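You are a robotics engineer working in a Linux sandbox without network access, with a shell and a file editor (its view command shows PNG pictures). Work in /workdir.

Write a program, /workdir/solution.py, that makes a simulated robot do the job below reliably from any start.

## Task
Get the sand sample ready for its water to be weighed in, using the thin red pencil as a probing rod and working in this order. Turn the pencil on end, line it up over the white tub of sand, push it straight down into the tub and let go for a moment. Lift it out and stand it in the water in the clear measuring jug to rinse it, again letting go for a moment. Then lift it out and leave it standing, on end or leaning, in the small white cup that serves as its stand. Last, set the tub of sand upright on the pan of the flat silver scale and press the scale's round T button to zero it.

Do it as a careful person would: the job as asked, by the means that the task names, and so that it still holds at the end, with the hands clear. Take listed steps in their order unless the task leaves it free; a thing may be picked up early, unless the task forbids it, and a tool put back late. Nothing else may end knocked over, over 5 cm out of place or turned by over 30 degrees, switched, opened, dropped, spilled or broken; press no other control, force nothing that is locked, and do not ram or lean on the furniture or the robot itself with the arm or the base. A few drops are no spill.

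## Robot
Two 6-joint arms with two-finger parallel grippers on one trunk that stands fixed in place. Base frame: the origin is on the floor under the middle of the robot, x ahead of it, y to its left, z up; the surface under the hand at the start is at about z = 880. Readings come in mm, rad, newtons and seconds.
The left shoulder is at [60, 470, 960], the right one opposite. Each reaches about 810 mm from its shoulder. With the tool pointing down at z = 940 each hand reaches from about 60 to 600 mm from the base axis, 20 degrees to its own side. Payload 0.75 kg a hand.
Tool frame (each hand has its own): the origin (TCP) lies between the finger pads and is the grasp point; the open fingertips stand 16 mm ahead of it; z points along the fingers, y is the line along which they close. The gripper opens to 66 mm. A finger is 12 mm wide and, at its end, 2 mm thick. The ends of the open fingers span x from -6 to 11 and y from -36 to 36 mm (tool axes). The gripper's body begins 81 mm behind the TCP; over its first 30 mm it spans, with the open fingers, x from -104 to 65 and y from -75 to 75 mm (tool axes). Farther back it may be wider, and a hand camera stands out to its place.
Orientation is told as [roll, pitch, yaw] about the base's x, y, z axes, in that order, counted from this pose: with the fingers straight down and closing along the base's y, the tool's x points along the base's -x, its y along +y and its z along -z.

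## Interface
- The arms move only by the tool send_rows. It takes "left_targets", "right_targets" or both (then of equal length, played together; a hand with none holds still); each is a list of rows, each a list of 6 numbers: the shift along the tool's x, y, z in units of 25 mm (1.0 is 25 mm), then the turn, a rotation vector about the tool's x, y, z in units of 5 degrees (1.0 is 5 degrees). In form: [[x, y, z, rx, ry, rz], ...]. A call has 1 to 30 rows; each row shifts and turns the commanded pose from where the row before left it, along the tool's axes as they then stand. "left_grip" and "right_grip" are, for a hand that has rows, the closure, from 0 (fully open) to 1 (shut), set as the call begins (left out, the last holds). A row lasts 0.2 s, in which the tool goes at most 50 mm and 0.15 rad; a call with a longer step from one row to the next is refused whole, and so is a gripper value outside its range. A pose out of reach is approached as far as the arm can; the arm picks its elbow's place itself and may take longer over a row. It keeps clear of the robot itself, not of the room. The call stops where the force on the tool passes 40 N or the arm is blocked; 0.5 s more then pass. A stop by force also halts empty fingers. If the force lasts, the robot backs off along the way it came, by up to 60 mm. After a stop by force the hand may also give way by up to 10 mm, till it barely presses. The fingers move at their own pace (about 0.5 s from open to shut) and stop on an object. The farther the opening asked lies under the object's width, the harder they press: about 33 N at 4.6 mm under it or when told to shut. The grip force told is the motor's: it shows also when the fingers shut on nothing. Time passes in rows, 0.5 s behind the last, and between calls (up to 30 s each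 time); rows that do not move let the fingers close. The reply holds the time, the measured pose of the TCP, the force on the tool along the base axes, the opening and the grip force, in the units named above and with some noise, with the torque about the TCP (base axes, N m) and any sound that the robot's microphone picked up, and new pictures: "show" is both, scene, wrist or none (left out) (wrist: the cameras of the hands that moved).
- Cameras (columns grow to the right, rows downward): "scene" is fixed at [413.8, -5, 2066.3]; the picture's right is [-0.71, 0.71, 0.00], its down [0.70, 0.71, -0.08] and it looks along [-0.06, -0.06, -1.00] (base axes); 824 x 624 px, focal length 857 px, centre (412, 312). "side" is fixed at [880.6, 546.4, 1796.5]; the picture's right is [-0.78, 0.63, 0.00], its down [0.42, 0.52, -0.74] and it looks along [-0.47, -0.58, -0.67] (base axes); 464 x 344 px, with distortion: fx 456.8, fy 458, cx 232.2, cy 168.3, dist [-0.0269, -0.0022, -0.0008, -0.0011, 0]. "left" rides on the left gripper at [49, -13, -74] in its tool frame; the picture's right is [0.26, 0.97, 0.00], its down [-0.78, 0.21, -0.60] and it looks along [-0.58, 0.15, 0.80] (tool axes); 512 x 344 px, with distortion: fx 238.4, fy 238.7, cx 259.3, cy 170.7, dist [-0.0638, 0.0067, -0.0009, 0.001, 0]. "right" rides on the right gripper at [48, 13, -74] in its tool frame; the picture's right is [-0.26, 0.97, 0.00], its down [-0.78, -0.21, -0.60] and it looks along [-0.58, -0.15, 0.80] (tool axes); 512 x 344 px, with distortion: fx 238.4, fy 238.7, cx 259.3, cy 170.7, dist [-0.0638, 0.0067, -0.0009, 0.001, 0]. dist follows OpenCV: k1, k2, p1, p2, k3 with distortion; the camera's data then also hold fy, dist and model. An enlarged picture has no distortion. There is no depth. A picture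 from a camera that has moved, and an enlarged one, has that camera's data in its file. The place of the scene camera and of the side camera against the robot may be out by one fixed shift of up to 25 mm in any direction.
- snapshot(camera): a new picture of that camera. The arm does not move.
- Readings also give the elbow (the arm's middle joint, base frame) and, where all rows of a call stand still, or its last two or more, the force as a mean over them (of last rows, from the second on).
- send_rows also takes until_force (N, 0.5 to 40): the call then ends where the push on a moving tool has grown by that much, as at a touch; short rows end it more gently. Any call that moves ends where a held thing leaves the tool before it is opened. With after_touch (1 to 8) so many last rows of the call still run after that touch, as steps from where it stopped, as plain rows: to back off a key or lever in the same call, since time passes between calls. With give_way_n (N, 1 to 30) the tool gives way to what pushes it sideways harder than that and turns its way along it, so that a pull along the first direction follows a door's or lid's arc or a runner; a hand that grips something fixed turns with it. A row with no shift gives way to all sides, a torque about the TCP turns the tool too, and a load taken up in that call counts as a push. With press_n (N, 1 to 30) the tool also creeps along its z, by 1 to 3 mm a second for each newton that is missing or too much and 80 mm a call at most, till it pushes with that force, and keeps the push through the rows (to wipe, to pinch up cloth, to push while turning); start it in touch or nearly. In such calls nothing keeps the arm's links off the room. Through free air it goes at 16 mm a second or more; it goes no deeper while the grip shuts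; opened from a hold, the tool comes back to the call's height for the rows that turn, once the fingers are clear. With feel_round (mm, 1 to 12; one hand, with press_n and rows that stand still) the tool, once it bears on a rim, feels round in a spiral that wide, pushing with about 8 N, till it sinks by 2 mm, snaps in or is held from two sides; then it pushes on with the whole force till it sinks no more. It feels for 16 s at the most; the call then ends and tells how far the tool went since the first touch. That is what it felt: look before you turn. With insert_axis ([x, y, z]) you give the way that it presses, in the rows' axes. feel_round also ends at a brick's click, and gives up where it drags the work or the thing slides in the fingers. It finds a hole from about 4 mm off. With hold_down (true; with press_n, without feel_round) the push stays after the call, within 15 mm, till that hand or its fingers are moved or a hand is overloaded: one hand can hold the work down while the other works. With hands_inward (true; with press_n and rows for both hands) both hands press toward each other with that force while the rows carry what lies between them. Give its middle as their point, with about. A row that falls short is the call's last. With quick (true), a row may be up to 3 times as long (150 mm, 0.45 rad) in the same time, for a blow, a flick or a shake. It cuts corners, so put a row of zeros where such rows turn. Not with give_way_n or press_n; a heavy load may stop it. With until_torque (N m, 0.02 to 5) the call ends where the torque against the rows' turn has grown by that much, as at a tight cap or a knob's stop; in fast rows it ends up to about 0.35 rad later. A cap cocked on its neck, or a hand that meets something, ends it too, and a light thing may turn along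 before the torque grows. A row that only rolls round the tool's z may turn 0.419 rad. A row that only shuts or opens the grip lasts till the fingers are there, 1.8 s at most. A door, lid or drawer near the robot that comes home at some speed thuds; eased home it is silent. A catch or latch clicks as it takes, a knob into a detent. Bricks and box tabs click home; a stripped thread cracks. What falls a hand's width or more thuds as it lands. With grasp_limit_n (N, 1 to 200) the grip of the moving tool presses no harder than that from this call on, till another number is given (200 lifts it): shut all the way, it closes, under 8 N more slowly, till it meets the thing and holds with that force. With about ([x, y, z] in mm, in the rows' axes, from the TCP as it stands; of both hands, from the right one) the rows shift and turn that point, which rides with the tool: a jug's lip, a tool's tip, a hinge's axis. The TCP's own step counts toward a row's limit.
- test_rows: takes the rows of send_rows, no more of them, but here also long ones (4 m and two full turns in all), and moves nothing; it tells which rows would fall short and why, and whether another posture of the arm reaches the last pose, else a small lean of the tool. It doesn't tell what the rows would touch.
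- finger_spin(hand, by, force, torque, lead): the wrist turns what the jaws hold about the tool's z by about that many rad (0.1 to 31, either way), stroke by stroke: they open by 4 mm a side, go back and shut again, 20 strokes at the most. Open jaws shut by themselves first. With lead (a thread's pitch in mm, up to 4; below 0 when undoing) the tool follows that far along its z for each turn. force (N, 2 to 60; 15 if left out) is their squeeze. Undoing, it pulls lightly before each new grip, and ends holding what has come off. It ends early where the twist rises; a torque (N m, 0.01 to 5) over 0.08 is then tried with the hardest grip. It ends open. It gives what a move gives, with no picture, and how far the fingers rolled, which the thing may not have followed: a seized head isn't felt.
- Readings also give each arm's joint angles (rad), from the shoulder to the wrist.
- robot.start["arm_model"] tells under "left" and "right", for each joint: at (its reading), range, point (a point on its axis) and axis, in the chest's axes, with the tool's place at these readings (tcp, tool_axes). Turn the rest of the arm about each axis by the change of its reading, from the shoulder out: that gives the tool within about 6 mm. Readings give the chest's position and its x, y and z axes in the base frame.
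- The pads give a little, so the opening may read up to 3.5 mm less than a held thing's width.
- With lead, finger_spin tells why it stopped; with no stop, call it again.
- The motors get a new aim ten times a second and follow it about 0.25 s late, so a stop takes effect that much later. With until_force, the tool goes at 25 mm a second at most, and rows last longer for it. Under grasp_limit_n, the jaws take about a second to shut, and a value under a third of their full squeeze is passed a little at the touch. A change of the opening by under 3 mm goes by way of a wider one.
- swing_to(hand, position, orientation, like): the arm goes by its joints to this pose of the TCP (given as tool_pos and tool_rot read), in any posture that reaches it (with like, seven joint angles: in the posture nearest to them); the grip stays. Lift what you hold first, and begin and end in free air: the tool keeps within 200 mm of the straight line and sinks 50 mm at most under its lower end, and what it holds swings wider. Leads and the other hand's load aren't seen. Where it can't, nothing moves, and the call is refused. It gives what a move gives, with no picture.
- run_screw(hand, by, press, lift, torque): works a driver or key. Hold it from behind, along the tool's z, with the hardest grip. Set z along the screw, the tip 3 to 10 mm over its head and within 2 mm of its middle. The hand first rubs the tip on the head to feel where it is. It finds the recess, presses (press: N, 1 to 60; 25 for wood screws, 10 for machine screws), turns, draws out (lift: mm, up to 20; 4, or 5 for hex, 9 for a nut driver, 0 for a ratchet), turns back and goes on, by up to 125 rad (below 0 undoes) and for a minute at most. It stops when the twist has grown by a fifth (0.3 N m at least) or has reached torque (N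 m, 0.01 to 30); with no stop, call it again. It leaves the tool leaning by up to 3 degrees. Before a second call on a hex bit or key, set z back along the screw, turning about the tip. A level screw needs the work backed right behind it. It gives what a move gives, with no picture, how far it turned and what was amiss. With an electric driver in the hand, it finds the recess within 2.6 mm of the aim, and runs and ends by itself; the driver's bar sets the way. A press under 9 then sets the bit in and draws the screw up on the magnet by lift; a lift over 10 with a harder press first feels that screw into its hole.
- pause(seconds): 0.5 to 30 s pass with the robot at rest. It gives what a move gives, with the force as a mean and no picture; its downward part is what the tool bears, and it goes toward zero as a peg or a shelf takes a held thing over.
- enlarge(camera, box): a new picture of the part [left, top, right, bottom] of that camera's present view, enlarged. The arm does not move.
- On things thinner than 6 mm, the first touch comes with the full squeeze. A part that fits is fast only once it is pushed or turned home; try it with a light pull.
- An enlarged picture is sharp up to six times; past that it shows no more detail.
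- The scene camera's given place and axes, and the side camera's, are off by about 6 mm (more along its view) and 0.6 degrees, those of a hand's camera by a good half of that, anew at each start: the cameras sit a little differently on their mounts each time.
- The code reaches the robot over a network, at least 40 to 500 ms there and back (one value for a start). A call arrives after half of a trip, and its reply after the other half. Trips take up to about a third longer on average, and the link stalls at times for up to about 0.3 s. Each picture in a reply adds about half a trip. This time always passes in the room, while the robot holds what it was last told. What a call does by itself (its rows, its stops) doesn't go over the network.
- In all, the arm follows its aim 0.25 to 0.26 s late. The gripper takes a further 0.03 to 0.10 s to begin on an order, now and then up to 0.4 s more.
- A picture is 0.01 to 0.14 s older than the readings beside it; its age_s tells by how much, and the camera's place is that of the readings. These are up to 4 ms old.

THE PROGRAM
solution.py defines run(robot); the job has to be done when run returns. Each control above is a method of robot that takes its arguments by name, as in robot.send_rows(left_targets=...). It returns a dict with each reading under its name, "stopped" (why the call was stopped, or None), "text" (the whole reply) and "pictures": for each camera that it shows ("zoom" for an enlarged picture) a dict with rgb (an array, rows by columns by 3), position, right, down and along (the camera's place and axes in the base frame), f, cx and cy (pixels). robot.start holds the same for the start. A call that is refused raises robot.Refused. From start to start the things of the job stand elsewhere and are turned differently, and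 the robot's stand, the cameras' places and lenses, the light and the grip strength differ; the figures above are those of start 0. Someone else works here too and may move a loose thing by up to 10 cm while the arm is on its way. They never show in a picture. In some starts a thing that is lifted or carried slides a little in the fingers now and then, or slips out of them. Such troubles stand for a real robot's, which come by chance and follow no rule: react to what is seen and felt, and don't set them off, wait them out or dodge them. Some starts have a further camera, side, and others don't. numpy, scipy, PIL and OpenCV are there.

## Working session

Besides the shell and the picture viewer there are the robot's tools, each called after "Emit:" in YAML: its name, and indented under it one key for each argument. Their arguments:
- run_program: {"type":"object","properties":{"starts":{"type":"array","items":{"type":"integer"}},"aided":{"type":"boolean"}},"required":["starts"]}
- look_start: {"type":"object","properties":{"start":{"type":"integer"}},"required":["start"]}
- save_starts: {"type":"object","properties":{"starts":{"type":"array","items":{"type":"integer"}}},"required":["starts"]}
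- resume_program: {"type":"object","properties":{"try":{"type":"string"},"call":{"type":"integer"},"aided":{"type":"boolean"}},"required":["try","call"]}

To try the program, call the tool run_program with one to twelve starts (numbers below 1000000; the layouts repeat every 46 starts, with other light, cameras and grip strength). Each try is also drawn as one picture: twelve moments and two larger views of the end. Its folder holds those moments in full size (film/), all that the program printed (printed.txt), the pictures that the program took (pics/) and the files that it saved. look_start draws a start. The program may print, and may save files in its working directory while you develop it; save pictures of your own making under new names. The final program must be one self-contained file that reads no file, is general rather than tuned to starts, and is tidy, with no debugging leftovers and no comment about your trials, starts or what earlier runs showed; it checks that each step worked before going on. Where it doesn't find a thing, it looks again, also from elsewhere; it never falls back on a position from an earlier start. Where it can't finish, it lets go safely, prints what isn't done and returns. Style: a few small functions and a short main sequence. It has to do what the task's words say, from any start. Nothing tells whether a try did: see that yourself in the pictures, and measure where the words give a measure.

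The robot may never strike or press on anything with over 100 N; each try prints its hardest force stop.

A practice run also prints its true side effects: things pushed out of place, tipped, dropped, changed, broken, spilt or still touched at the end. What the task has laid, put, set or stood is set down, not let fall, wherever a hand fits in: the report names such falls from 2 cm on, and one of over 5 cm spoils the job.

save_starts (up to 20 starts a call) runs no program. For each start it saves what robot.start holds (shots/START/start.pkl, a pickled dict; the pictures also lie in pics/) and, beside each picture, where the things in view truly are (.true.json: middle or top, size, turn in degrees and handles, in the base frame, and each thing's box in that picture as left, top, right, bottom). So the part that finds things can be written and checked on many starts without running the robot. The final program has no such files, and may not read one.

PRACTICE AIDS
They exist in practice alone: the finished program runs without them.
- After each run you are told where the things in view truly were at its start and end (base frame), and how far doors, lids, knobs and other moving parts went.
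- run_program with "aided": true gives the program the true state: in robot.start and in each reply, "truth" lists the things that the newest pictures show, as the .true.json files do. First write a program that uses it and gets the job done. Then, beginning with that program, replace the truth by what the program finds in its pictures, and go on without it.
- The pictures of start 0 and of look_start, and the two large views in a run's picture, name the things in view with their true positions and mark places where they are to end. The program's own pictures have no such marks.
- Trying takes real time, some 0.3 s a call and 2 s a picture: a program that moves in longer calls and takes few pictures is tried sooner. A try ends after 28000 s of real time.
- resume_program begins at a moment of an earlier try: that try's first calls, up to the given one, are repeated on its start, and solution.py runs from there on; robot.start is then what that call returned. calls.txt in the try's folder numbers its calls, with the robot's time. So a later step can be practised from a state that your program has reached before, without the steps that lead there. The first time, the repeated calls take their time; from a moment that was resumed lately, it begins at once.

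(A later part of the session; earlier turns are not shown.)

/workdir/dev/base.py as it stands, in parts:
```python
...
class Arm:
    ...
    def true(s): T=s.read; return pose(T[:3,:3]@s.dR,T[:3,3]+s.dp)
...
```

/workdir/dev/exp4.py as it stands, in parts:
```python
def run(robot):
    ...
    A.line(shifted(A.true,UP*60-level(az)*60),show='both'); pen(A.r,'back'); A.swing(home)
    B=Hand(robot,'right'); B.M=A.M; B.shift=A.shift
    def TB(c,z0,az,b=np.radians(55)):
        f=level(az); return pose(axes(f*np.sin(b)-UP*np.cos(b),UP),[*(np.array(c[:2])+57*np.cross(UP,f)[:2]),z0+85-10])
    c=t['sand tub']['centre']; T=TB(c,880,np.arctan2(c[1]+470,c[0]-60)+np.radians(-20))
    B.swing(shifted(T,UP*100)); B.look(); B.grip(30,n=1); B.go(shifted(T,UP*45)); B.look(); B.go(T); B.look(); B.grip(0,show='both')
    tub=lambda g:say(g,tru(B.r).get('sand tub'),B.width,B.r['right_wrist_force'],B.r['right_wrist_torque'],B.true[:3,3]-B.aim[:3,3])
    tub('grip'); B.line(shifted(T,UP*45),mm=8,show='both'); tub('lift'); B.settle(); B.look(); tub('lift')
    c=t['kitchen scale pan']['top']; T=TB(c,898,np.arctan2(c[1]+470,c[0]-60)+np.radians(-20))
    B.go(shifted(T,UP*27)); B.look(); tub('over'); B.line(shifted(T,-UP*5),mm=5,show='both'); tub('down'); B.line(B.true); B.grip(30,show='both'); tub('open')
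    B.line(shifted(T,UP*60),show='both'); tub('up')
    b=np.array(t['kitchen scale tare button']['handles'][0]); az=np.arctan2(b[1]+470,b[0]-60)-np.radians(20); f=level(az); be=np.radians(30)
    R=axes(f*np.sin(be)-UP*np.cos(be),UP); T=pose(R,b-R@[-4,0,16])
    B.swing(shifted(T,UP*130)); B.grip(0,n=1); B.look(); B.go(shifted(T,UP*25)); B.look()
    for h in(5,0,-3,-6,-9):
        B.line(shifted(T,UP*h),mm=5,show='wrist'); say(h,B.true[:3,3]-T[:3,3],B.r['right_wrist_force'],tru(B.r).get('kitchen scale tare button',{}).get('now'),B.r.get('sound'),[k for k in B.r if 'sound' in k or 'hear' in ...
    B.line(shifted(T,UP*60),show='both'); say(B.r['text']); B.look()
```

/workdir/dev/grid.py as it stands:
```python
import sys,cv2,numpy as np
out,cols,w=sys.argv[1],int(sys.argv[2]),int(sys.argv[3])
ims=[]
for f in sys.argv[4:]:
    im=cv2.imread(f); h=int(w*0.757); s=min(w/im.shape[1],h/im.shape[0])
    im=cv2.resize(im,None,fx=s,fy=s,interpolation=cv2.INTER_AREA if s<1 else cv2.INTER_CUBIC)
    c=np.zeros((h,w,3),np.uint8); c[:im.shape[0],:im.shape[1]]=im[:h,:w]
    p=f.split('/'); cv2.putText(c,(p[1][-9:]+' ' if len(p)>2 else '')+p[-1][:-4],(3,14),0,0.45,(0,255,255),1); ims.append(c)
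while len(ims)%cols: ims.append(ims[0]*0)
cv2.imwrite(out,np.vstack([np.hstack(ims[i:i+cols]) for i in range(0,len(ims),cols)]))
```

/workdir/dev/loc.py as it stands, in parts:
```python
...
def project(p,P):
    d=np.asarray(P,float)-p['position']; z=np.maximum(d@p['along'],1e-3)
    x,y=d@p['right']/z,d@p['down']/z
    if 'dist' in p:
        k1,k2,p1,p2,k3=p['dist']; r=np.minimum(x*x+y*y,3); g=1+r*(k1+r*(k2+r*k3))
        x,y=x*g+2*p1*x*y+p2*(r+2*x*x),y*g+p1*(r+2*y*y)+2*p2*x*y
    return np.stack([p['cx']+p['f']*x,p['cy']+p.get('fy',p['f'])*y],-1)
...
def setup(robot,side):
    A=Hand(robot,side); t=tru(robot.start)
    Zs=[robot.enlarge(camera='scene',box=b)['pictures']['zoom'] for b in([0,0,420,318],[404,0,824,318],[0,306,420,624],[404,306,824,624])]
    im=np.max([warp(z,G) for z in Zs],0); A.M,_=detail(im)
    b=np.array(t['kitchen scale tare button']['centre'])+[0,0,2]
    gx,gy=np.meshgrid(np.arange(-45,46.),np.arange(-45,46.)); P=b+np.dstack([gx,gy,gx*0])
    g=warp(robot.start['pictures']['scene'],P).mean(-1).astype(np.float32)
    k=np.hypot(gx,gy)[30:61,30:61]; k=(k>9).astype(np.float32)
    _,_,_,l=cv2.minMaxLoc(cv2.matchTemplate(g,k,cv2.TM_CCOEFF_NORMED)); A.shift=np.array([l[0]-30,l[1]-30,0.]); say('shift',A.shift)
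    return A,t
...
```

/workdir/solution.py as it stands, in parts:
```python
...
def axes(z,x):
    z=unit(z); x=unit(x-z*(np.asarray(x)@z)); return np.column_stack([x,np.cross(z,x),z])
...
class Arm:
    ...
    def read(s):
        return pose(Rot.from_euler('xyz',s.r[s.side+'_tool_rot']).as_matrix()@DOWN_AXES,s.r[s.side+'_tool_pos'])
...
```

View /workdir/dev/a.png

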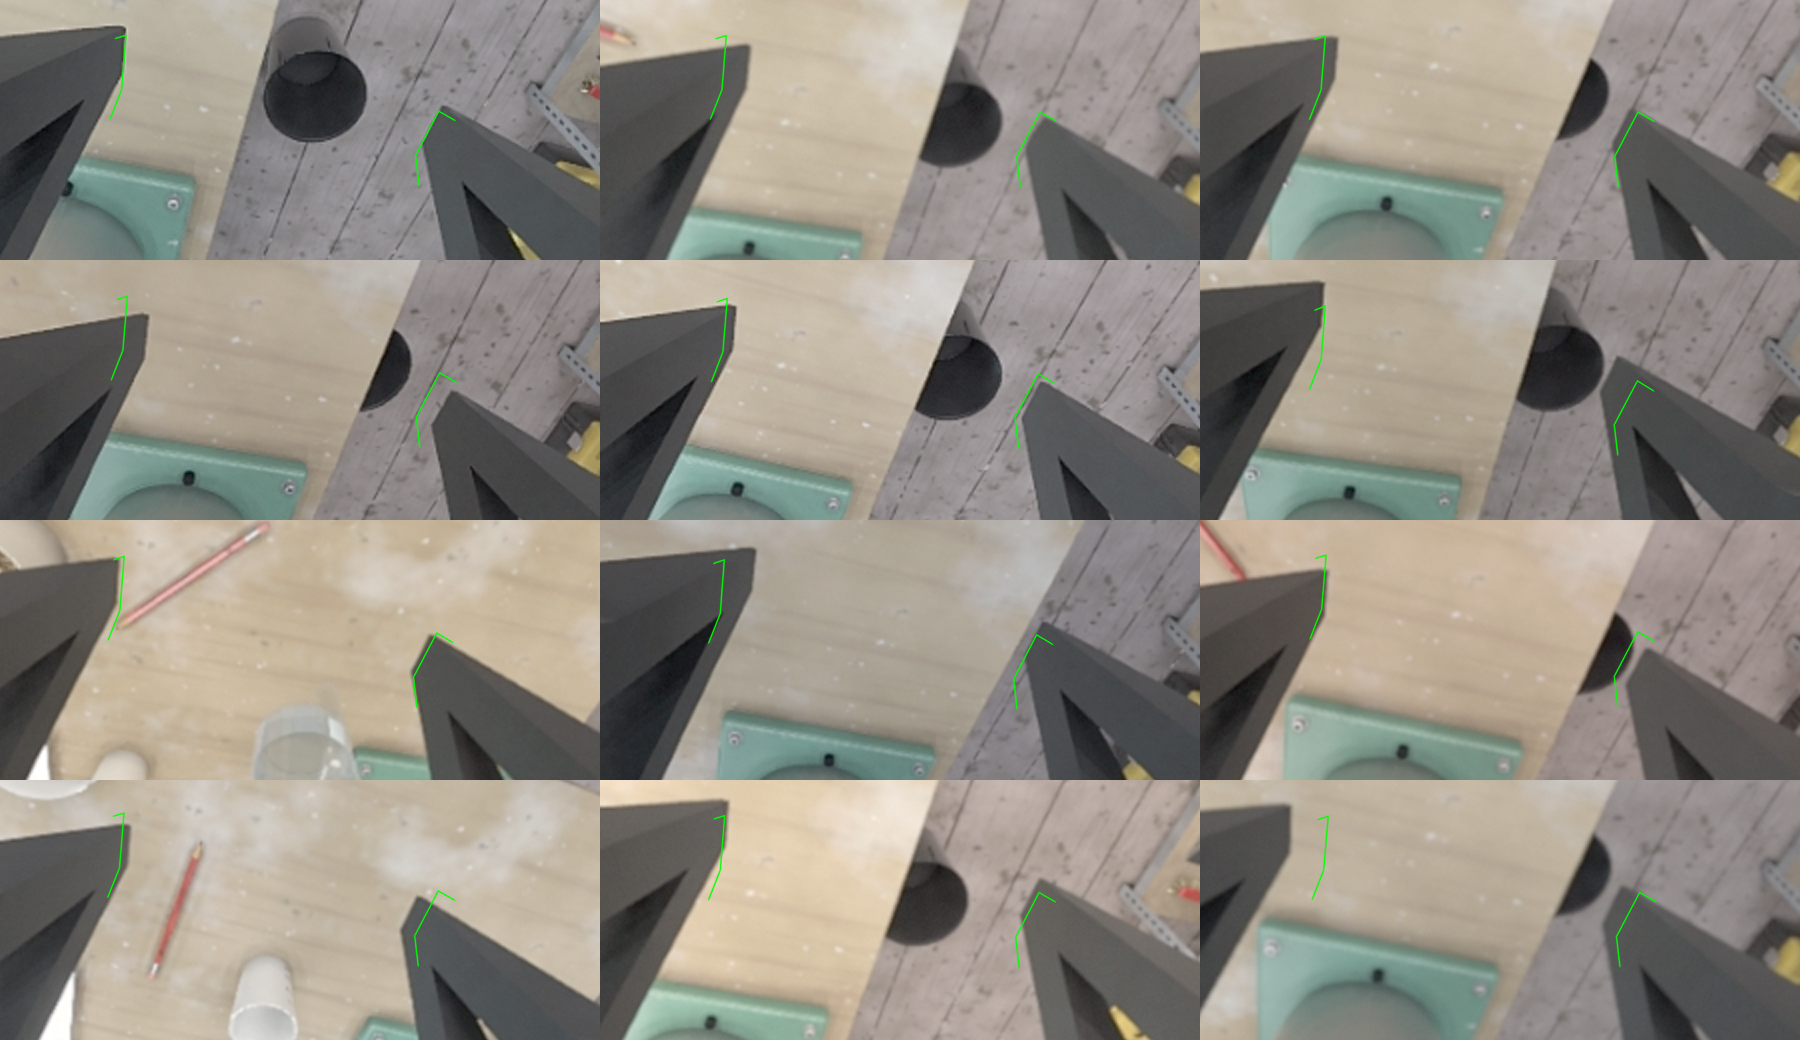

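```bash
mkdir -p /workdir/src; cd /workdir
cat > src/1_head.py <<'E'
"""Probe the sand with the pencil, rinse it, stand it in its cup, then put the tub on the scale and zero it.

Lengths are in mm, angles in degrees, poses are 4 x 4 matrices. All places are told in the overhead
camera's frame; each hand finds itself in that frame by matching the grain of the bench.
"""
import itertools
from collections import namedtuple

import cv2
import numpy as np
from scipy.optimize import least_squares
from scipy.spatial.transform import Rotation

BENCH, PAN = 880.0, 898.0
PENCIL = 168.0                      # from the middle of its rounded foot to the end of the eraser
Vessel = namedtuple("Vessel", "name radius rim floor")
TUB = Vessel("tub", 60, 965, 885)
JUG = Vessel("jug", 60, 1025, 884)
CUP = Vessel("cup", 33, 965, 884)
X, Y, Z = np.eye(3)
RANDOM = np.random.default_rng(0)


class Trouble(Exception):
    """A step did not work out."""


# ---------------------------------------------------------------- geometry

def length(v):
    return np.linalg.norm(v, axis=-1)


def bearing(v):
    return np.degrees(np.arctan2(v[..., 1], v[..., 0]))


def move(v):
    poses = np.tile(np.eye(4), np.shape(v)[:-1] + (1, 1))
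    poses[..., :3, 3] = v
    return poses


def turn(axis, angle=1.0):
    v = np.asarray(angle, float)[..., None] * axis
    poses = move(0 * v)
    poses[..., :3, :3] = Rotation.from_rotvec(v.reshape(-1, 3), degrees=True).as_matrix().reshape(v.shape + (3,))
    return poses


def origin(pose):
    return pose[..., :3, 3]


def placed(pose, points):
    """Points that are given in the pose's axes, in the outer frame."""
    return points @ np.swapaxes(pose[..., :3, :3], -1, -2) + origin(pose)[..., None, :]


def twist(a, b):
    """The rotation vector from pose a to pose b, in a's axes."""
    m = np.swapaxes(a[..., :3, :3], -1, -2) @ b[..., :3, :3]
    return Rotation.from_matrix(m.reshape(-1, 3, 3)).as_rotvec(degrees=True).reshape(m.shape[:-1])


def blend(a, b, share):
    return move(share * (origin(b) - origin(a))) @ a @ turn(twist(a, b), share)


def steps(a, b, mm, degrees):
    count = int(max(length(origin(b) - origin(a)) / mm, length(twist(a, b)) / degrees)) + 1
    return [blend(a, b, (i + 1) / count) for i in range(count)]


def leaning(foot, toward, lean):
    """The pencil's pose: its origin is the foot, its z runs up to the eraser."""
    return move(foot) @ turn(Z, toward) @ turn(Y, lean)


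def search(score, start, spread, rounds=14, count=400):
    """Cross-entropy search for the values with the highest score."""
    best, cover = np.array(start, float), np.diag(np.square(spread, dtype=float))
    for _ in range(rounds):
        trials = np.vstack([best, RANDOM.multivariate_normal(best, cover, count)])
        scores = score(trials)
        leaders = trials[np.argsort(-scores)[:count // 12]]
        best, cover = leaders[0], 0.2 * cover + np.cov(leaders.T)
    return best, scores.max()


E
cat > src/3_arm.py <<'E'
# ---------------------------------------------------------------- arms

UPPER_ARM, FOREARM, HAND = 305.9, 300.0, 199.8
JOINT_RANGE = np.array([[-170, -170, 20, -172, 8, -172], [170, -10, 160, 172, 123, 172]])


def forward(shoulder, q):
    q = np.moveaxis(q, -1, 0)
    wrist = turn(Z, q[0]) @ turn(Y, q[1]) @ move(UPPER_ARM * X) @ turn(Y, q[2]) @ move(FOREARM * X)
    return move(shoulder) @ wrist @ turn(X, q[3]) @ turn(Y, q[4]) @ turn(X, q[5]) @ turn(Y, 90) @ move(HAND * Z)


def inverse(shoulder, pose):
    v = origin(pose @ move(-HAND * Z)) - shoulder
    span, rise = length(v), np.degrees(np.arctan2(v[..., 2], length(v[..., :2])))
    upper, fore = (np.degrees(np.arccos(np.clip((a * a + span ** 2 - b * b) / (2 * a * span), -1, 1)))
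                   for a, b in ((UPPER_ARM, FOREARM), (FOREARM, UPPER_ARM)))
    m = turn(Y, rise - fore) @ turn(Z, -bearing(v)) @ pose @ turn(Y, -90)
    wrist = np.degrees([np.arctan2(m[..., 1, 0], -m[..., 2, 0]), np.arccos(np.clip(m[..., 0, 0], -1, 1)),
                        np.arctan2(m[..., 0, 1], m[..., 0, 2])])
    return np.stack([bearing(v), -rise - upper, upper + fore, *wrist], -1)


def slack(q):
    """How far the joints are from their limits."""
    return np.minimum(q - JOINT_RANGE[0], JOINT_RANGE[1] - q).min(-1)


class Arm:
    """One arm. Its joints lag by their friction and its readings are off, and both are made up for here."""

    def __init__(self, robot, side):
        self.robot, self.side, self.reply = robot, side, robot.start
        self.shoulder = np.add(robot.start["arm_model"][side]["point"][1], robot.start["chest position"])
        self.shift, self.skew, self.mount = np.zeros(3), np.eye(4), np.zeros(3)
        self.load = np.zeros((0, 4))
        self.restart()
        self.home = np.array([0., -105, 85, 0, 105, 0])

    def restart(self):
        self.command = self.reading
        self.q = self.resting = inverse(self.shoulder, self.reading)
        self.way, self.trim = np.zeros(6), np.zeros(6)

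    @property
    def reading(self):
        roll, pitch, yaw = np.degrees(self.reply[self.side + "_tool_rot"])
        return move(self.reply[self.side + "_tool_pos"]) @ turn(Z, yaw) @ turn(Y, pitch) @ turn(X, roll) @ turn(Y, 180)

    @property
    def width(self):
        return self.reply[self.side + "_gripper_width"]

    @property
    def pose(self):
        return move(self.shift) @ self.reading @ self.skew

    def pose_at(self, q):
        return move(self.shift) @ forward(self.shoulder, q) @ self.skew

    def joints(self, pose):
        return inverse(self.shoulder, move(-self.shift) @ pose @ self.skew.T)

    def send(self, path, **options):
        rows = [[*origin(np.linalg.inv(a) @ b) / 25, *twist(a, b) / 5] for a, b in zip([self.command] + path, path)]
        for first in range(0, len(rows), 30):
            options[self.side + "_targets"] = np.array(rows[first:first + 30]).tolist()
            self.reply = self.robot.send_rows(**options)
            if self.reply["stopped"]:
                self.restart()
                raise Trouble(f"the {self.side} arm stopped: {self.reply['stopped']}")
        self.command = path[-1]

    def lead(self, q):
        """How far each joint's command must lie ahead for the joint to get to q."""
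        dragged = np.clip(self.resting, q - 0.09, q + 0.09)
        self.way = np.where(dragged == self.resting, self.way, np.sign(dragged - self.resting))
        self.resting = dragged
        tool = forward(self.shoulder, q)
        lever = (length((origin(tool @ move(-0.7 * HAND * Z)) - self.shoulder)[:2])
                 + 0.5 * UPPER_ARM * np.cos(np.radians(q[1]))) / 500
        friction, sag = np.array([[.19, .49 + .56 * lever, .4, .25, .23, .2], [0, 1.3 * lever - .37, .05, 0, .2, 0]])
        return friction * self.way - sag + self.trim

    def follow(self, route):
        path = [self.command]
        for self.q in route:
            path += steps(path[-1], forward(self.shoulder, self.q + self.lead(self.q)), 45, 8)
        self.send(path[1:])

    def line(self, goal, mm=12):
        route = self.joints(np.array(steps(self.pose_at(self.q), goal, mm, mm / 3)))
        if slack(route).min() < -2 or abs(np.diff(route, axis=0, prepend=[self.q])).max() > 30:
            raise Trouble(f"the {self.side} arm cannot reach there")
        self.follow(route)

    def travel(self, goal, obstacles):
        """Swing to the joint angles of the goal, by the shortest of many bent routes that keeps clear."""
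        share = np.linspace(0, 1, int(abs(goal - self.q).max() / 4) + 8)[1:, None]
        bends = RANDOM.normal(size=(120, 1, 6)) * [8, 12, 12, 8, 12, 8] * np.linspace(0, 2, 120)[:, None, None]
        routes = self.q + share * (goal - self.q) + np.sin(share * np.pi) * bends
        gaps = clearance(self.pose_at(routes), np.vstack([hand_body(self.width), self.load]), obstacles)
        cost = (np.maximum(30 - gaps, 0) ** 2).mean(1) + length(bends[:, 0]) + 1e3 * (slack(routes).min(1) < -2)
        self.follow(routes[cost.argmin()])

    def settle(self, within=1.5):
        """Take out what error is left, in free air."""
        for _ in range(4):
            if length(origin(self.pose_at(self.q)) - origin(self.pose)) < within:
                break
            self.resting = inverse(self.shoulder, self.reading)
            error = self.q - self.resting
            self.trim = np.clip(self.trim + 0.8 * error * (abs(error) > 0.06), -2, 2)
            self.follow([self.q])

    def ease(self):
        """Stop pressing on whatever the hand has met."""
        self.resting = inverse(self.shoulder, self.reading)
        self.follow([self.resting])

    def grip(self, width, seconds=0.8):
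        self.send([self.command] * round(seconds / 0.2), **{self.side + "_grip": 1 - width / 66})

E
cat > src/4_plan.py <<'E'

# ---------------------------------------------------------------- planning

PAD = 2.5                           # the fingers' middle line, along the tool's x
SPINS = turn(Z, np.arange(0, 360, 10))


def hand_body(width):
    """Spheres (x, y, z, radius) that fill the hand; those behind the fingers include a margin."""
    spheres = []
    for z in (15, 11, 6, 0, -8, -18, -30, -44, -60):
        half, radius = 6 + (16 - z) / 3, min(1 + (15 - z) / 5, 13)
        for x, side in itertools.product(np.linspace(-1, 1, 3) * (half - radius), (-1, 1)):
            spheres.append([PAD + x, side * (width / 2 + radius), z, radius])
    spheres += [[x, y, -90, 28] for x in (-16, 16) for y in (-58, -20, 20, 58)]
    spheres += [[-72, 0, -108, 36], [-94, 0, -108, 36], [-85, 0, -130, 36], [53, -13, -87, 24], [53, 13, -87, 24]]
    return np.array(spheres + [[0, 0, z, 52] for z in (-130, -165, -200)])


def pencil_body(pose):
    return np.column_stack([placed(pose, np.outer(np.linspace(0, PENCIL - 4, 15), Z)), np.full(15, 4)])


def clearance(poses, body, obstacles):
    """The least gap between the body at each pose and the bench or the obstacles (upright tubes)."""
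    x, y, z = np.moveaxis(placed(poses, body[:, :3]), -1, 0).astype(np.float32)
    gap = z - (BENCH - 6)
    for middle_x, middle_y, inner, outer, low, top in obstacles:
        radius = np.sqrt((x - middle_x) ** 2 + (y - middle_y) ** 2)
        a, b = np.maximum(inner - radius, radius - outer), np.maximum(low - z, z - top)
        gap = np.minimum(gap, np.where((a > 0) & (b > 0), np.sqrt(a * a + b * b), np.maximum(a, b)))
    return (gap - body[:, 3]).min(-1)


def grasp(along, angle, depth, roll=180):
    """The tool in the pencil's axes: the fingers cross it so far from its foot, at this angle and depth."""
    return move(along * Z) @ turn(Y, 180 - angle) @ turn(Z, roll) @ move([-PAD, 0, -depth])


def over_mouth(arm, poses, hold, middle, vessel):
    """The poses moved so that the pencil's foot hangs over the vessel; over the tall jug they also tip forward."""
    pencils = poses @ np.linalg.inv(hold)
    tipped = turn(np.cross(middle - arm.shoulder, Z) / length((middle - arm.shoulder)[:2]), 10 * (vessel is JUG))
    return move([*middle[:2], vessel.rim + 24]) @ tipped @ move(-origin(pencils)) @ poses


def path_cost(arm, path, body, obstacles):
    """The cost of each of many paths through the given poses: infinite where it is not reached or not clear."""
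    path = np.array([path[0]] + [blend(a, b, s) for a, b in zip(path, path[1:]) for s in (0.35, 0.7, 1)])
    q = arm.joints(path)
    room = slack(q).min(0)
    fine = (room > 5) & (abs(np.diff(q, axis=0)).max((0, -1)) < 45)
    gap = np.zeros(room.shape)
    gap[fine] = clearance(path[:, fine], body, obstacles).min(0)
    return np.where(gap > 1, 60 / np.maximum(room, 1) + 12 / np.clip(gap, 1, 12), np.inf)

E
cat > dev/fingers.py <<'E'
import pickle
for f in('1_head',): exec(open(f'src/{f}.py').read())
exec(open('dev/loc.py').read().split("gx,gy=")[0])
def sample(im,u):
    v=u.reshape(-1,u.shape[-2],2).astype(np.float32)-0.5
    return cv2.remap(im,v[...,0],v[...,1],cv2.INTER_LINEAR).reshape(u.shape[:-1])
def load(n,side):
    s=pickle.load(open(f'shots/{n}/start.pkl','rb')); r=np.degrees(s[side+'_tool_rot'])
    return s['pictures'][side],move(s[side+'_tool_pos'])@turn(Z,r[2])@turn(Y,r[1])@turn(X,r[0])@turn(Y,180)
p,T=load(2,'left')
px=[np.array([(60,44.3),(137,37),(135,68),(100,125)]),np.array([(510,153),(438,111),(414,153),(423,205)])]
O=[]
for sg,u in zip((-1,1),px):
    u=(u+[240,170])/2
    n=cv2.undistortPoints(u[:,None],np.array([[p['f'],0,p['cx']],[0,p['fy'],p['cy']],[0,0,1]]),p['dist'])[:,0]
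    d=(n[:,:1]*p['right']+n[:,1:]*p['down']+p['along'])@T[:3,:3]; c=T[:3,:3].T@(p['position']-T[:3,3])
    O.append(c+d*((sg*33-c[1])/d[:,1:2]))
O=np.array(O); print(O)
def fit(p,T,O):
    g=cv2.GaussianBlur(np.log(p['rgb'].mean(-1,dtype=np.float32)+10),(0,0),1)
    t=np.linspace(.1,.9,8)[:,None,None,None]; P=(O[:,:-1]*(1-t)+O[:,1:]*t)
    e=np.cross(np.diff(O,axis=1),Y); e=e/length(e)[...,None]
    e*=np.sign(((O[:,:-1]+O[:,1:])/2-[2.5,0,0])*e).sum(-1)[...,None]*0+np.sign((((O[:,:-1]+O[:,1:])/2-O.mean(1,keepdims=True))*e).sum(-1))[...,None]
    def score(m):
        f=lambda Q:sample(g,project(p,placed(T@move(-m),Q.reshape(-1,3))))
        return np.tanh(f(P+e*1.2)-f(P-e*1.2)).mean(-1)
    return search(score,[0,0,0],[3,3,4],count=800)
for side in('left','right'):
    r=[fit(*load(n,side),O*[1,1 if side=='left' else -1,1]) for n in range(60)]
    m=np.array([x[0] for x in r]); print(side,np.median(m,0),m.std(0),np.sort([x[1] for x in r])[[0,5,30]]*100); print(m[:12].T)
E
python3 dev/fingers.py
```

```text
[[[ 20.8 -33.  -18.1]
  [  3.8 -33.   27.1]
  [ -4.2 -33.   28.2]
  [ -3.3 -33.    1.4]]

 [[ 17.5  33.  -12.3]
  [  8.8  33.   15.7]
  [ -3.1  33.   16.6]
  [ -6.4  33.    2.1]]]
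left [-2.6  1.6  3.8] [2.7 2.5 4.4] [38.3 40.  43.4]
[[-3.9  0.7  0.1  0.9 -0.7 -3.  -1.7 -1.1 -1.2  3.3 -3.1 -4.6]
 [ 1.6 -2.6  0.2 -3.1 -0.3  4.   2.5 -3.7  0.1  1.6  0.2  7.1]
 [ 4.6 -1.  -1.8  3.4  3.5 -4.2  4.4 -6.3  7.9 -3.4 -0.9 11.4]]
right [-1.5 -1.8  3.6] [2.4 2.  3.2] [47.  47.9 51.9]
[[-2.8 -0.8  0.2 -1.2 -4.9  1.7 -0.4 -3.5 -2.2 -0.7 -0.  -2.6]
 [-0.6  4.4 -2.5 -3.1 -2.8  0.  -5.4 -3.8 -2.  -3.2 -2.6 -1.8]
 [ 3.9  5.2  1.1  3.7 -0.3 -4.5  7.2  7.7  1.1  7.4  7.1  5.6]]
```

```bash
cd /workdir; python3 - <<'E'
src=open('dev/fingers.py').read().split("for side in('left'")[0]
exec(src)
D=[(load(n,s),1 if s=='left' else -1) for n in range(60) for s in('left','right')]
Gs=[cv2.GaussianBlur(np.log(p['rgb'].mean(-1,dtype=np.float32)+10),(0,0),1) for (p,T),_ in D]
def sc(i,O,m):
    (p,T),sg=D[i]; O=O*[1,sg,1]
    u=project(p,placed(T@move(-m),O.reshape(-1,8,3))).reshape(-1,2,4,2)
    d=np.diff(u,axis=2); n=d[...,::-1]*[1,-1]/length(d)[...,None]*np.array([1,-1])[:,None,None]*sg*1.5
    P=u[:,:,:-1]+d*np.linspace(.1,.9,6)[:,None,None,None,None]
    return np.tanh(sample(Gs[i],P+n)-sample(Gs[i],P-n)).mean((0,2,3))
O=np.array([[[17,-41,-10],[8.5,-35,16],[-3.5,-33,16],[-10,-33,-4]],[[17,33,-10],[8.5,33,16],[-3.5,33,16],[-10,33,-4]]],float)
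for it in range(4):
    r=[search(lambda m:sc(i,O,m),[0,0,0],[3,3,4],10,400) for i in range(120)]
    M=np.array([x[0] for x in r]); S=np.array([x[1] for x in r]); MM=M*np.array([[1,d[1],1] for d in D]); mean=np.median(MM,0)
    print('mean',mean,'sd',MM.std(0),np.sort(S)[[0,5,60]]*100)
    def full(v):
        Q=np.tile(O,(len(v),1,1,1)); Q[:,:,[0,3],0]+=v[:,:4].reshape(-1,2,2); Q[:,:,1:3,0]+=v[:,4:6][:,None]; return Q
    v,_=search(lambda v:sum(sc(i,full(v),M[i]) for i in range(0,120,1)),np.zeros(6),[1.5]*4+[.5]*2,8,120)
    O=full(v[None])[0]; print(O.reshape(-1))
out=[]
for i in list(np.argsort(S)[:6])+[1,3,5]:
    (p,T),sg=D[i]; im=cv2.resize((255*(p['rgb'][...,::-1]/255)**.6).astype(np.uint8),None,fx=2,fy=2,interpolation=cv2.INTER_CUBIC)
    for o in O*[1,sg,1]: cv2.polylines(im,[np.int32((project(p,placed(T@move(-M[i]),o))*2-.5)*16)],False,(0,255,0),1,cv2.LINE_AA,4)
    out.append(im[170:430,220:820])
cv2.imwrite('dev/a.png',np.vstack([np.hstack(out[i:i+3]) for i in range(0,9,3)]))
E
```

```text
[[[ 20.8 -33.  -18.1]
  [  3.8 -33.   27.1]
  [ -4.2 -33.   28.2]
  [ -3.3 -33.    1.4]]

 [[ 17.5  33.  -12.3]
  [  8.8  33.   15.7]
  [ -3.1  33.   16.6]
  [ -6.4  33.    2.1]]]
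mean [ 0.8 -0.8 -1. ] sd [2.8 2.4 3.9] [30.1 32.  38.7]
[ 16.4 -41.  -10.    8.9 -35.   16.   -2.1 -33.   16.   -9.3 -33.   -4.   16.9  33.  -10.    8.9  33.   16.   -2.1  33.   16.   -6.6  33.   -4. ]
mean [ 0.9 -0.5 -1.5] sd [2.8 2.3 3.8] [34.7 39.2 49.8]
[ 16.1 -41.  -10.    8.9 -35.   16.   -1.  -33.   16.    1.  -33.   -4.   17.   33.  -10.    8.9  33.   16.   -1.   33.   16.   -5.8  33.   -4. ]
mean [ 0.9 -0.4 -1.6] sd [2.8 2.2 3.4] [42.1 48.1 62.2]
[ 16.1 -41.  -10.    8.9 -35.   16.   -0.6 -33.   16.    0.4 -33.   -4.   17.1  33.  -10.    8.9  33.   16.   -0.6  33.   16.   -5.9  33.   -4. ]
mean [ 1.  -0.3 -1.7] sd [2.8 2.2 3.4] [41.6 48.3 62.8]
[ 16.1 -41.  -10.    8.9 -35.   16.   -0.6 -33.   16.    0.4 -33.   -4.   17.1  33.  -10.    8.9  33.   16.   -0.6  33.   16.   -5.9  33.   -4. ]
```

View /workdir/dev/a.png

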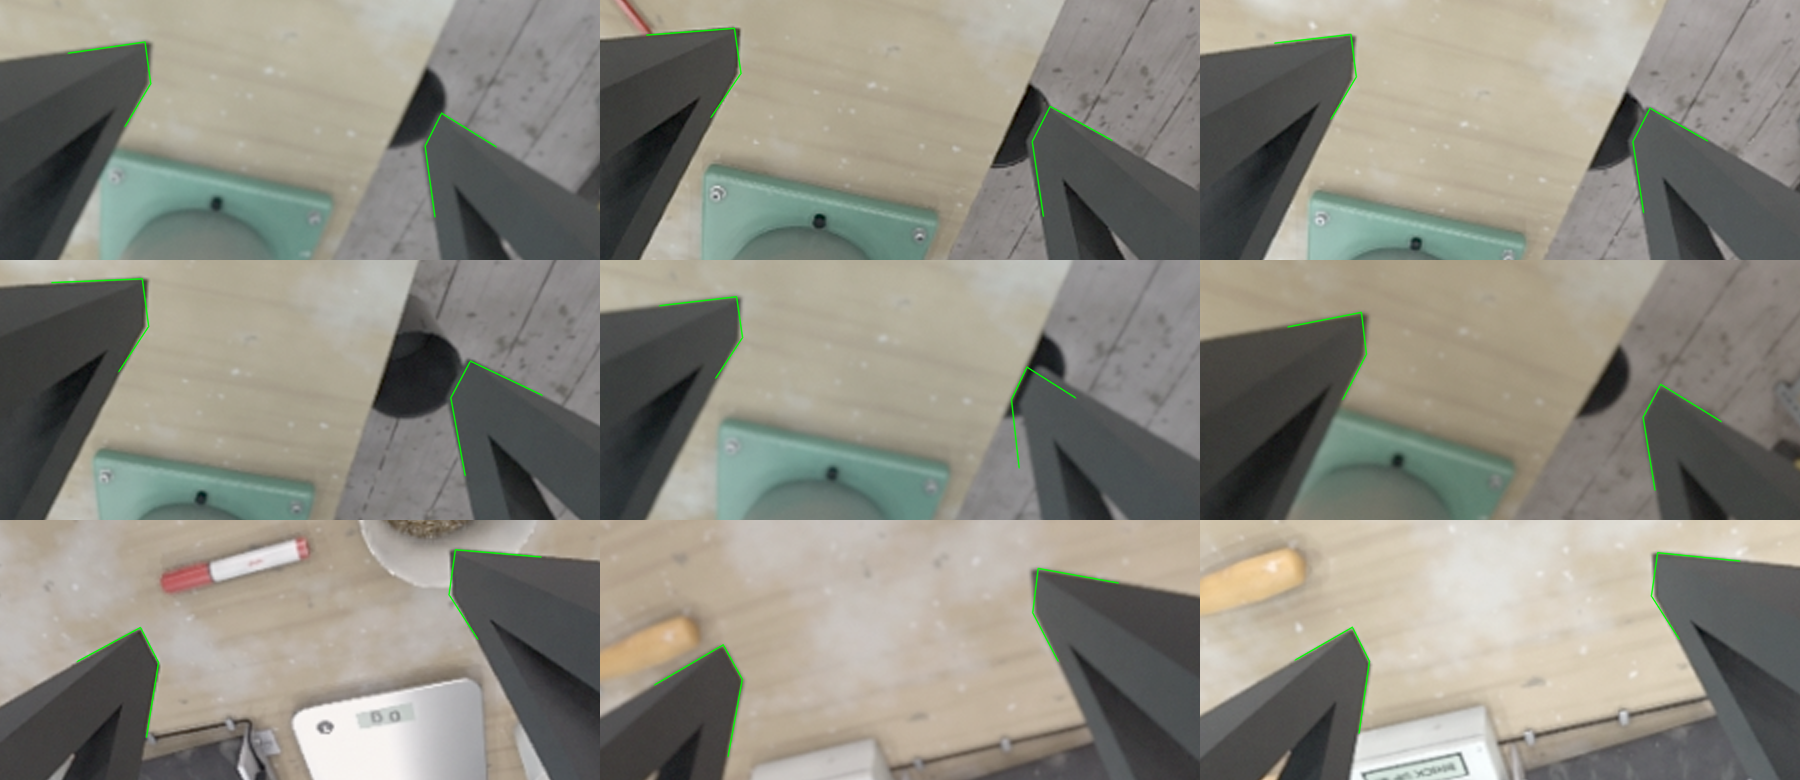

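```bash
cd /workdir; python3 - <<'E'
import pickle,numpy as np
np.set_printoptions(suppress=True,precision=2)
for n in range(0,60,3):
    s=pickle.load(open(f'shots/{n}/start.pkl','rb')); p=s['pictures']['scene']
    print(n,p['position'],p['along'],p['right'][:2],p['f'],p['rgb'].shape,p.get('dist'),s['left_tool_pos'],s['right_tool_pos'])
E
cat runs/012_start1/pics/003_zoom.json; python3 dev/grid.py dev/a.png 3 560 shots/{2,8,9,19,27,45}/pics/000_scene.png shots/{2,19,45}/pics/000_side.png
```

```text
0 [ 413.8   -5.  2066.3] [-0.06 -0.06 -1.  ] [-0.71  0.71] 857.2 (624, 824, 3) None [300.5, 469.9, 1158.4] [275.1, -223.3, 1212.5]
3 [ 730.2  -52.2 1917.1] [-0.41  0.04 -0.91] [0.09 1.  ] 628.3 (624, 824, 3) None [300.1, 469.8, 1158.0] [300.7, -469.7, 1158.7]
6 [ 711.7  -86.9 1918.5] [-0.3   0.01 -0.95] [0.02 1.  ] 709.7 (624, 824, 3) None [300.1, 190.0, 1211.5] [300.5, -470.1, 1158.3]
9 [ 575.2 -301.5 1905.7] [-0.18  0.34 -0.93] [0.88 0.47] 739.4 (624, 824, 3) None [247.2, 152.2, 1211.9] [300.6, -470.4, 1158.3]
12 [ 649.4 -159.4 1955.9] [-0.25  0.03 -0.97] [0.11 0.99] 693.1 (624, 824, 3) None [300.4, 469.7, 1158.1] [300.4, -470.5, 1158.3]
15 [  29.8   98.9 1924.7] [ 0.31  0.04 -0.95] [ 0.11 -0.99] 791.3 (624, 824, 3) None [300.6, 469.9, 1158.1] [300.5, -470.4, 1158.2]
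18 [  82.5   39.9 1939.9] [ 0.27  0.08 -0.96] [ 0.3  -0.95] 702.5 (624, 824, 3) None [300.2, 470.4, 1158.5] [300.7, -470.2, 1158.3]
21 [  99.8   19.2 1951. ] [ 0.28  0.07 -0.96] [ 0.26 -0.97] 743.6 (624, 824, 3) None [300.5, 469.5, 1158.0] [300.2, -188.7, 1211.4]
24 [ 385.8  200.8 1977.6] [-0.   -0.23 -0.97] [-1.    0.01] 798.9 (624, 824, 3) None [300.3, 470.0, 1158.1] [300.6, -469.8, 1158.2]
27 [ 402.3  153.9 1980.4] [-0.06 -0.16 -0.99] [-0.94  0.33] 857.2 (624, 824, 3) None [299.8, 469.9, 1157.9] [300.5, -470.0, 1158.3]
30 [ 591.1  191.5 2040.3] [-0.22 -0.29 -0.93] [-0.79  0.61] 857.2 (624, 824, 3) None [300.2, 470.4, 1157.9] [294.9, -197.3, 1212.1]
33 [ 645.7   69.1 1963.8] [-0.31 -0.05 -0.95] [-0.15  0.99] 634.4 (624, 824, 3) None [300.6, 469.6, 1158.4] [300.4, -469.9, 1158.2]
36 [ 646.   -25.3 1940.4] [-0.33  0.02 -0.94] [0.06 1.  ] 620.2 (624, 824, 3) None [300.8, 470.4, 1157.8] [300.8, -470.4, 1158.4]
39 [ 609.8 -208.5 1937.4] [-0.29  0.1  -0.95] [0.34 0.94] 682.7 (624, 824, 3) None [300.6, 469.4, 1158.1] [300.4, -469.8, 1158.2]
42 [ 291.4  -31.9 1985.1] [ 0.02  0.06 -1.  ] [ 0.94 -0.34] 790.1 (624, 824, 3) None [300.6, 469.6, 1157.9] [300.6, -469.4, 1157.6]
45 [ 370.9 -258.2 1957. ] [-0.01  0.26 -0.97] [1.   0.03] 857.2 (624, 824, 3) None [300.3, 470.5, 1158.3] [300.6, -470.0, 1158.6]
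48 [   3.4  -74.6 1917.1] [ 0.35  0.07 -0.93] [ 0.19 -0.98] 606.0 (624, 824, 3) None [300.4, 469.8, 1157.9] [300.6, -470.7, 1158.1]
51 [ 452.9 -133.1 1974.3] [-0.09  0.12 -0.99] [0.78 0.62] 664.0 (624, 824, 3) None [300.1, 469.9, 1158.1] [300.6, -469.7, 1157.9]
54 [ 529.4 -146.5 1964.6] [-0.17  0.16 -0.97] [0.68 0.73] 678.3 (624, 824, 3) None [300.4, 470.3, 1157.9] [300.2, -469.6, 1158.3]
57 [ 351.8  -92.5 1982.2] [-0.02  0.12 -0.99] [0.98 0.19] 857.2 (624, 824, 3) None [300.4, 470.0, 1158.8] [300.6, -470.5, 1158.5]
{"position": [425.4, 74.4, 2005.1], "right": [-0.9806, 0.1961, 0.0], "down": [0.1957, 0.9789, -0.0587], "along": [-0.0115, -0.0576, -0.9983], "f": 1681.8, "cx": 808.3, "cy": 11.9, "age_s": 0.044}
```

View /workdir/dev/a.png

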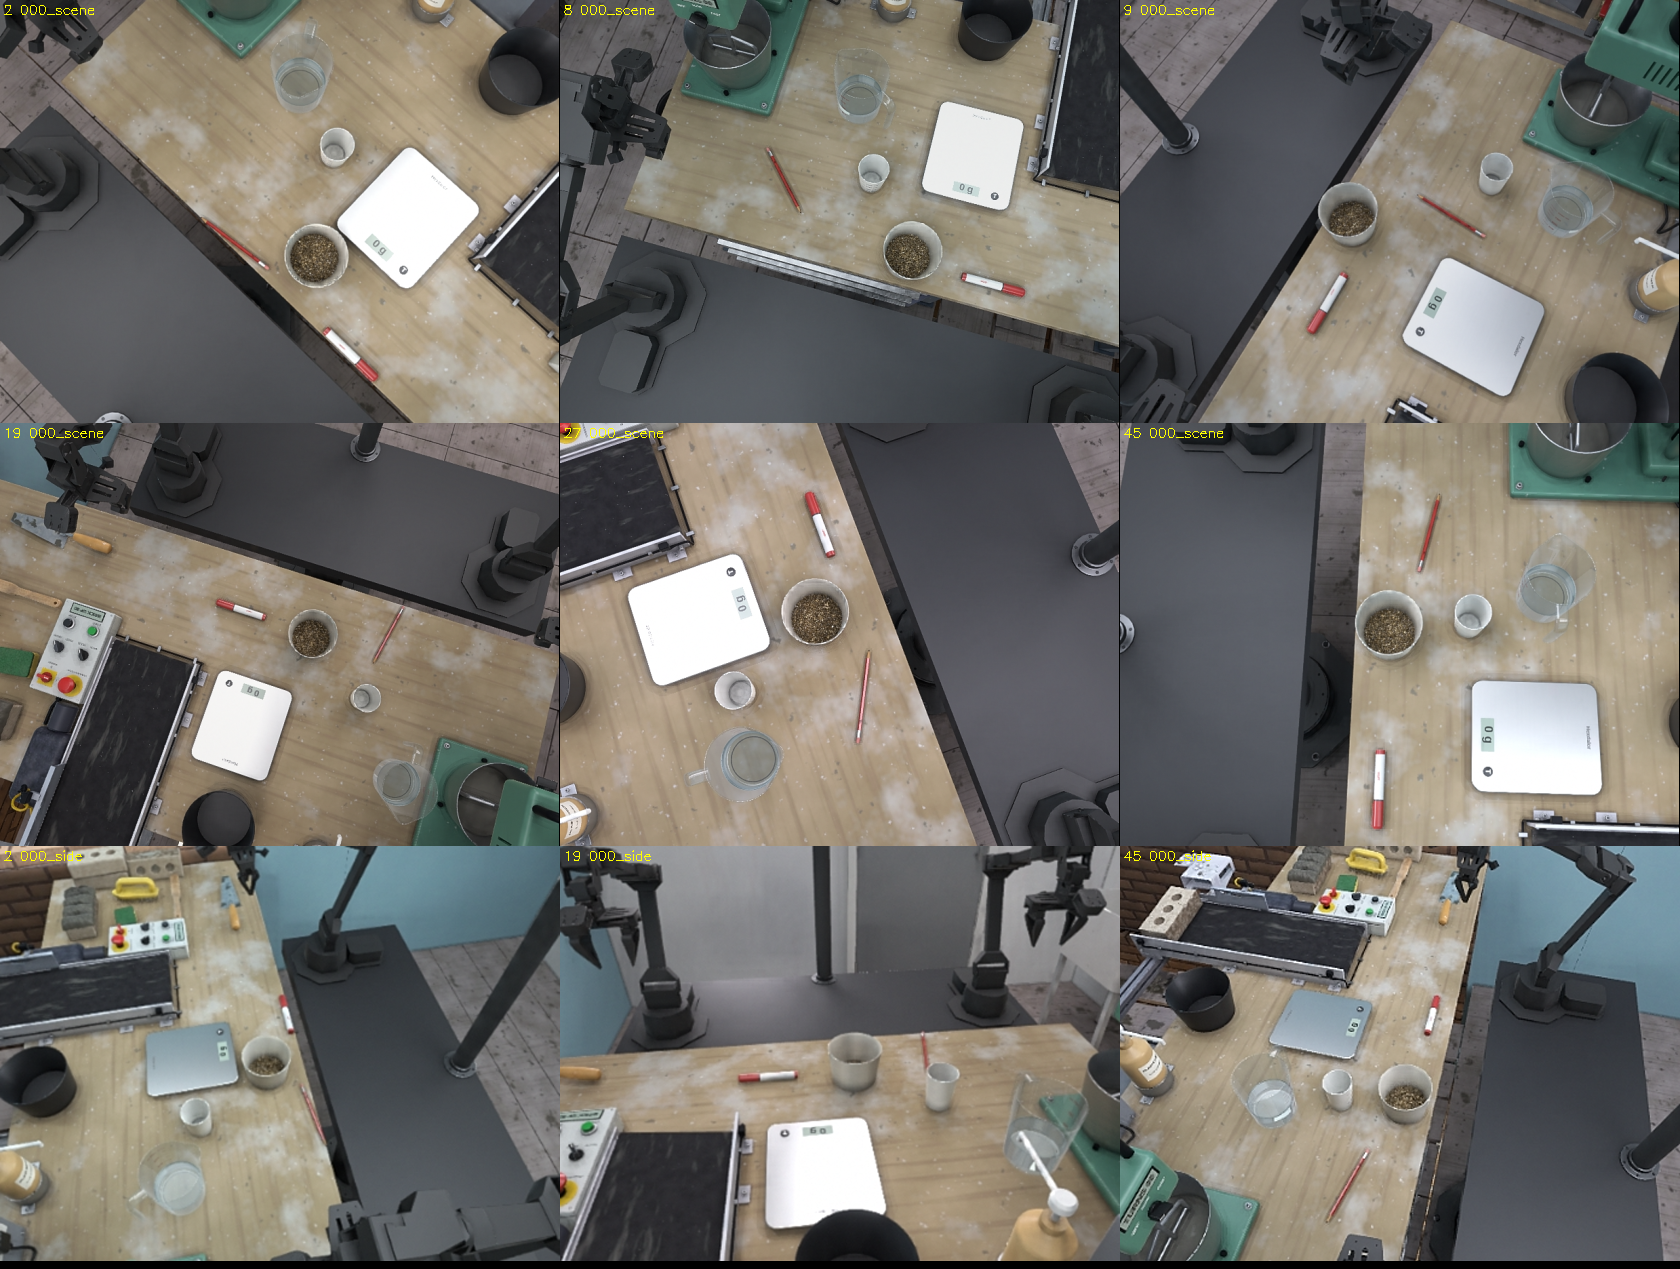

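```bash
cd /workdir; cat > src/2_vision.py <<'E'
# ---------------------------------------------------------------- cameras

class View:
    """A picture with its camera."""

    def __init__(self, picture):
        self.rgb, self.dist = picture["rgb"], picture.get("dist", np.zeros(5))
        self.focal = np.array([picture["f"], picture.get("fy", picture["f"])])
        self.centre = np.array([picture["cx"], picture["cy"]])
        self.pose = move(picture["position"])
        self.pose[:3, :3] = Rotation.from_matrix(np.array([picture[k] for k in ("right", "down", "along")]).T).as_matrix()

    def pixels(self, points):
        p = (points - origin(self.pose)) @ self.pose[:3, :3]
        x, y = np.moveaxis(p[..., :2] / np.maximum(p[..., 2:], 1), -1, 0)
        k1, k2, p1, p2, k3 = self.dist
        r = np.minimum(x * x + y * y, 3)
        gain = 1 + r * (k1 + r * (k2 + r * k3)) + 2 * p1 * y + 2 * p2 * x
        return np.stack([x * gain + p2 * r, y * gain + p1 * r], -1) * self.focal + self.centre


def sample(image, pixels):
    u = np.clip(pixels.reshape(-1, *pixels.shape[-2:]) - 0.5, -1e4, 1e4).astype(np.float32)
    values = [cv2.remap(image, u[i:i + 30000], None, cv2.INTER_LINEAR) for i in range(0, len(u), 30000)]
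    return np.concatenate(values).reshape(pixels.shape[:-1] + image.shape[2:])


def blur(image, sigma):
    return cv2.GaussianBlur(np.float32(image), (0, 0), sigma)


def brightness(rgb):
    return np.log(rgb.mean(-1, dtype=np.float32) + 10)


def grid(xs, ys, z):
    return np.stack(np.broadcast_arrays(*np.meshgrid(xs, ys), z), -1).astype(float)


def edge_field(view, sigma):
    """The edges' direction as a doubled angle, with faint edges counting nearly as much as strong ones."""
    smooth = blur(np.log(view.rgb + 10.0), 0.7)
    slope = (cv2.Sobel(smooth, -1, 1, 0) + 1j * cv2.Sobel(smooth, -1, 0, 1)) / 8
    field = (slope ** 2).mean(-1) / ((abs(slope) ** 2).mean(-1) + 0.02 ** 2)
    return blur(np.dstack([field.real, field.imag]), sigma)


def edge_match(view, field, poses, outline):
    """How well the outline (short strokes, given by their two ends) lies on edges, for each pose."""
    a, b = (view.pixels(placed(poses, ends)) for ends in outline)
    (x, y), seen = np.moveaxis(b - a, -1, 0), sample(field, (a + b) / 2)
    return (((y * y - x * x) * seen[..., 0] - 2 * x * y * seen[..., 1]) / (x * x + y * y + 1e-9)).mean(-1)


def strokes(corners, count):
    """Short strokes spread evenly along a line through the corners."""
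    corners = np.array(corners, float)
    run = np.r_[0, np.cumsum(length(np.diff(corners, axis=0)))]
    at = (np.arange(count) + 0.5) * run[-1] / count + [[-0.5], [0.5]]
    return np.stack([np.interp(at, run, axis) for axis in corners.T], -1)


def circle(radius, z, count=36):
    return strokes(origin(turn(Z, np.arange(361)) @ move([radius, 0, z])), count)


E
cat > dev/common.py <<'E'
import pickle,json,sys,time
for f in('1_head','2_vision'): exec(open(f'src/{f}.py').read())
np.set_printoptions(suppress=True,precision=1,linewidth=170)
def start(n): return pickle.load(open(f'shots/{n}/start.pkl','rb'))
def truth(n):
    t={}
    for c in('left','right','side','scene'):
        try: t.update({x['name']:x for x in json.load(open(f'shots/{n}/pics/000_{c}.true.json'))['things']})
        except FileNotFoundError: pass
    return t
def tile(ims,cols,out='dev/a.png'):
    ims=list(ims)
    while len(ims)%cols: ims.append(ims[0]*0)
    cv2.imwrite(out,np.vstack([np.hstack(ims[i:i+cols]) for i in range(0,len(ims),cols)])[...,::-1])
E
cat > dev/learn.py <<'E'
exec(open('dev/common.py').read())
# mean top view of the scale, aligned on the button
acc=[];off=[]
for n in range(60):
    v=View(start(n)['pictures']['scene']); t=truth(n); b=np.array(t['kitchen scale tare button']['centre'])
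    g=sample(v.rgb,v.pixels(grid(np.arange(-55,56)+b[0],np.arange(-55,56)+b[1],900))).mean(-1).astype(np.float32)
    k=(length(grid(np.arange(-15,16),np.arange(-15,16),0))>9).astype(np.float32)
    _,s,_,l=cv2.minMaxLoc(cv2.matchTemplate(g,k,cv2.TM_CCOEFF_NORMED)); o=np.array([l[0]-40,l[1]-40,0]); off.append(o)
    p=np.array(t['kitchen scale pan']['top'])+o
    acc.append(sample(v.rgb,v.pixels(grid(np.arange(-150,130,1/3)+p[0],np.arange(-120,120,1/3)+p[1],898))))
off=np.array(off); print(off.mean(0),off.std(0),abs(off).max(0)); np.save('dev/off.npy',off)
im=np.median(acc,0).astype(np.uint8).copy()
for x in range(-140,130,20): cv2.line(im,((x+150)*3,0),((x+150)*3,12),(255,0,0)); cv2.putText(im,str(x),((x+150)*3-12,25),0,.4,(255,255,0))
for y in range(-100,120,20): cv2.line(im,(0,(y+120)*3),(12,(y+120)*3),(255,0,0)); cv2.putText(im,str(y),(14,(y+120)*3+4),0,.4,(255,255,0))
g=im.mean(-1); d=np.diff(g[300:420].mean(0)); print('x edges',(np.argmax(d[60:110])+60.5)/3-150,(np.argmin(d[720:])+720.5)/3-150)
d=np.diff(g[:,350:550].mean(1)); print('y edges',(np.argmax(d[35:150])+35.5)/3-120,(np.argmin(d[550:])+550.5)/3-120)
tile([im],1)
E
python3 dev/learn.py
```

```text
[1.4 0.2 0. ] [11.2 11.1  0. ] [25 24  0]
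x edges -124.83333333333333 96.5
y edges -99.16666666666667 98.5
```

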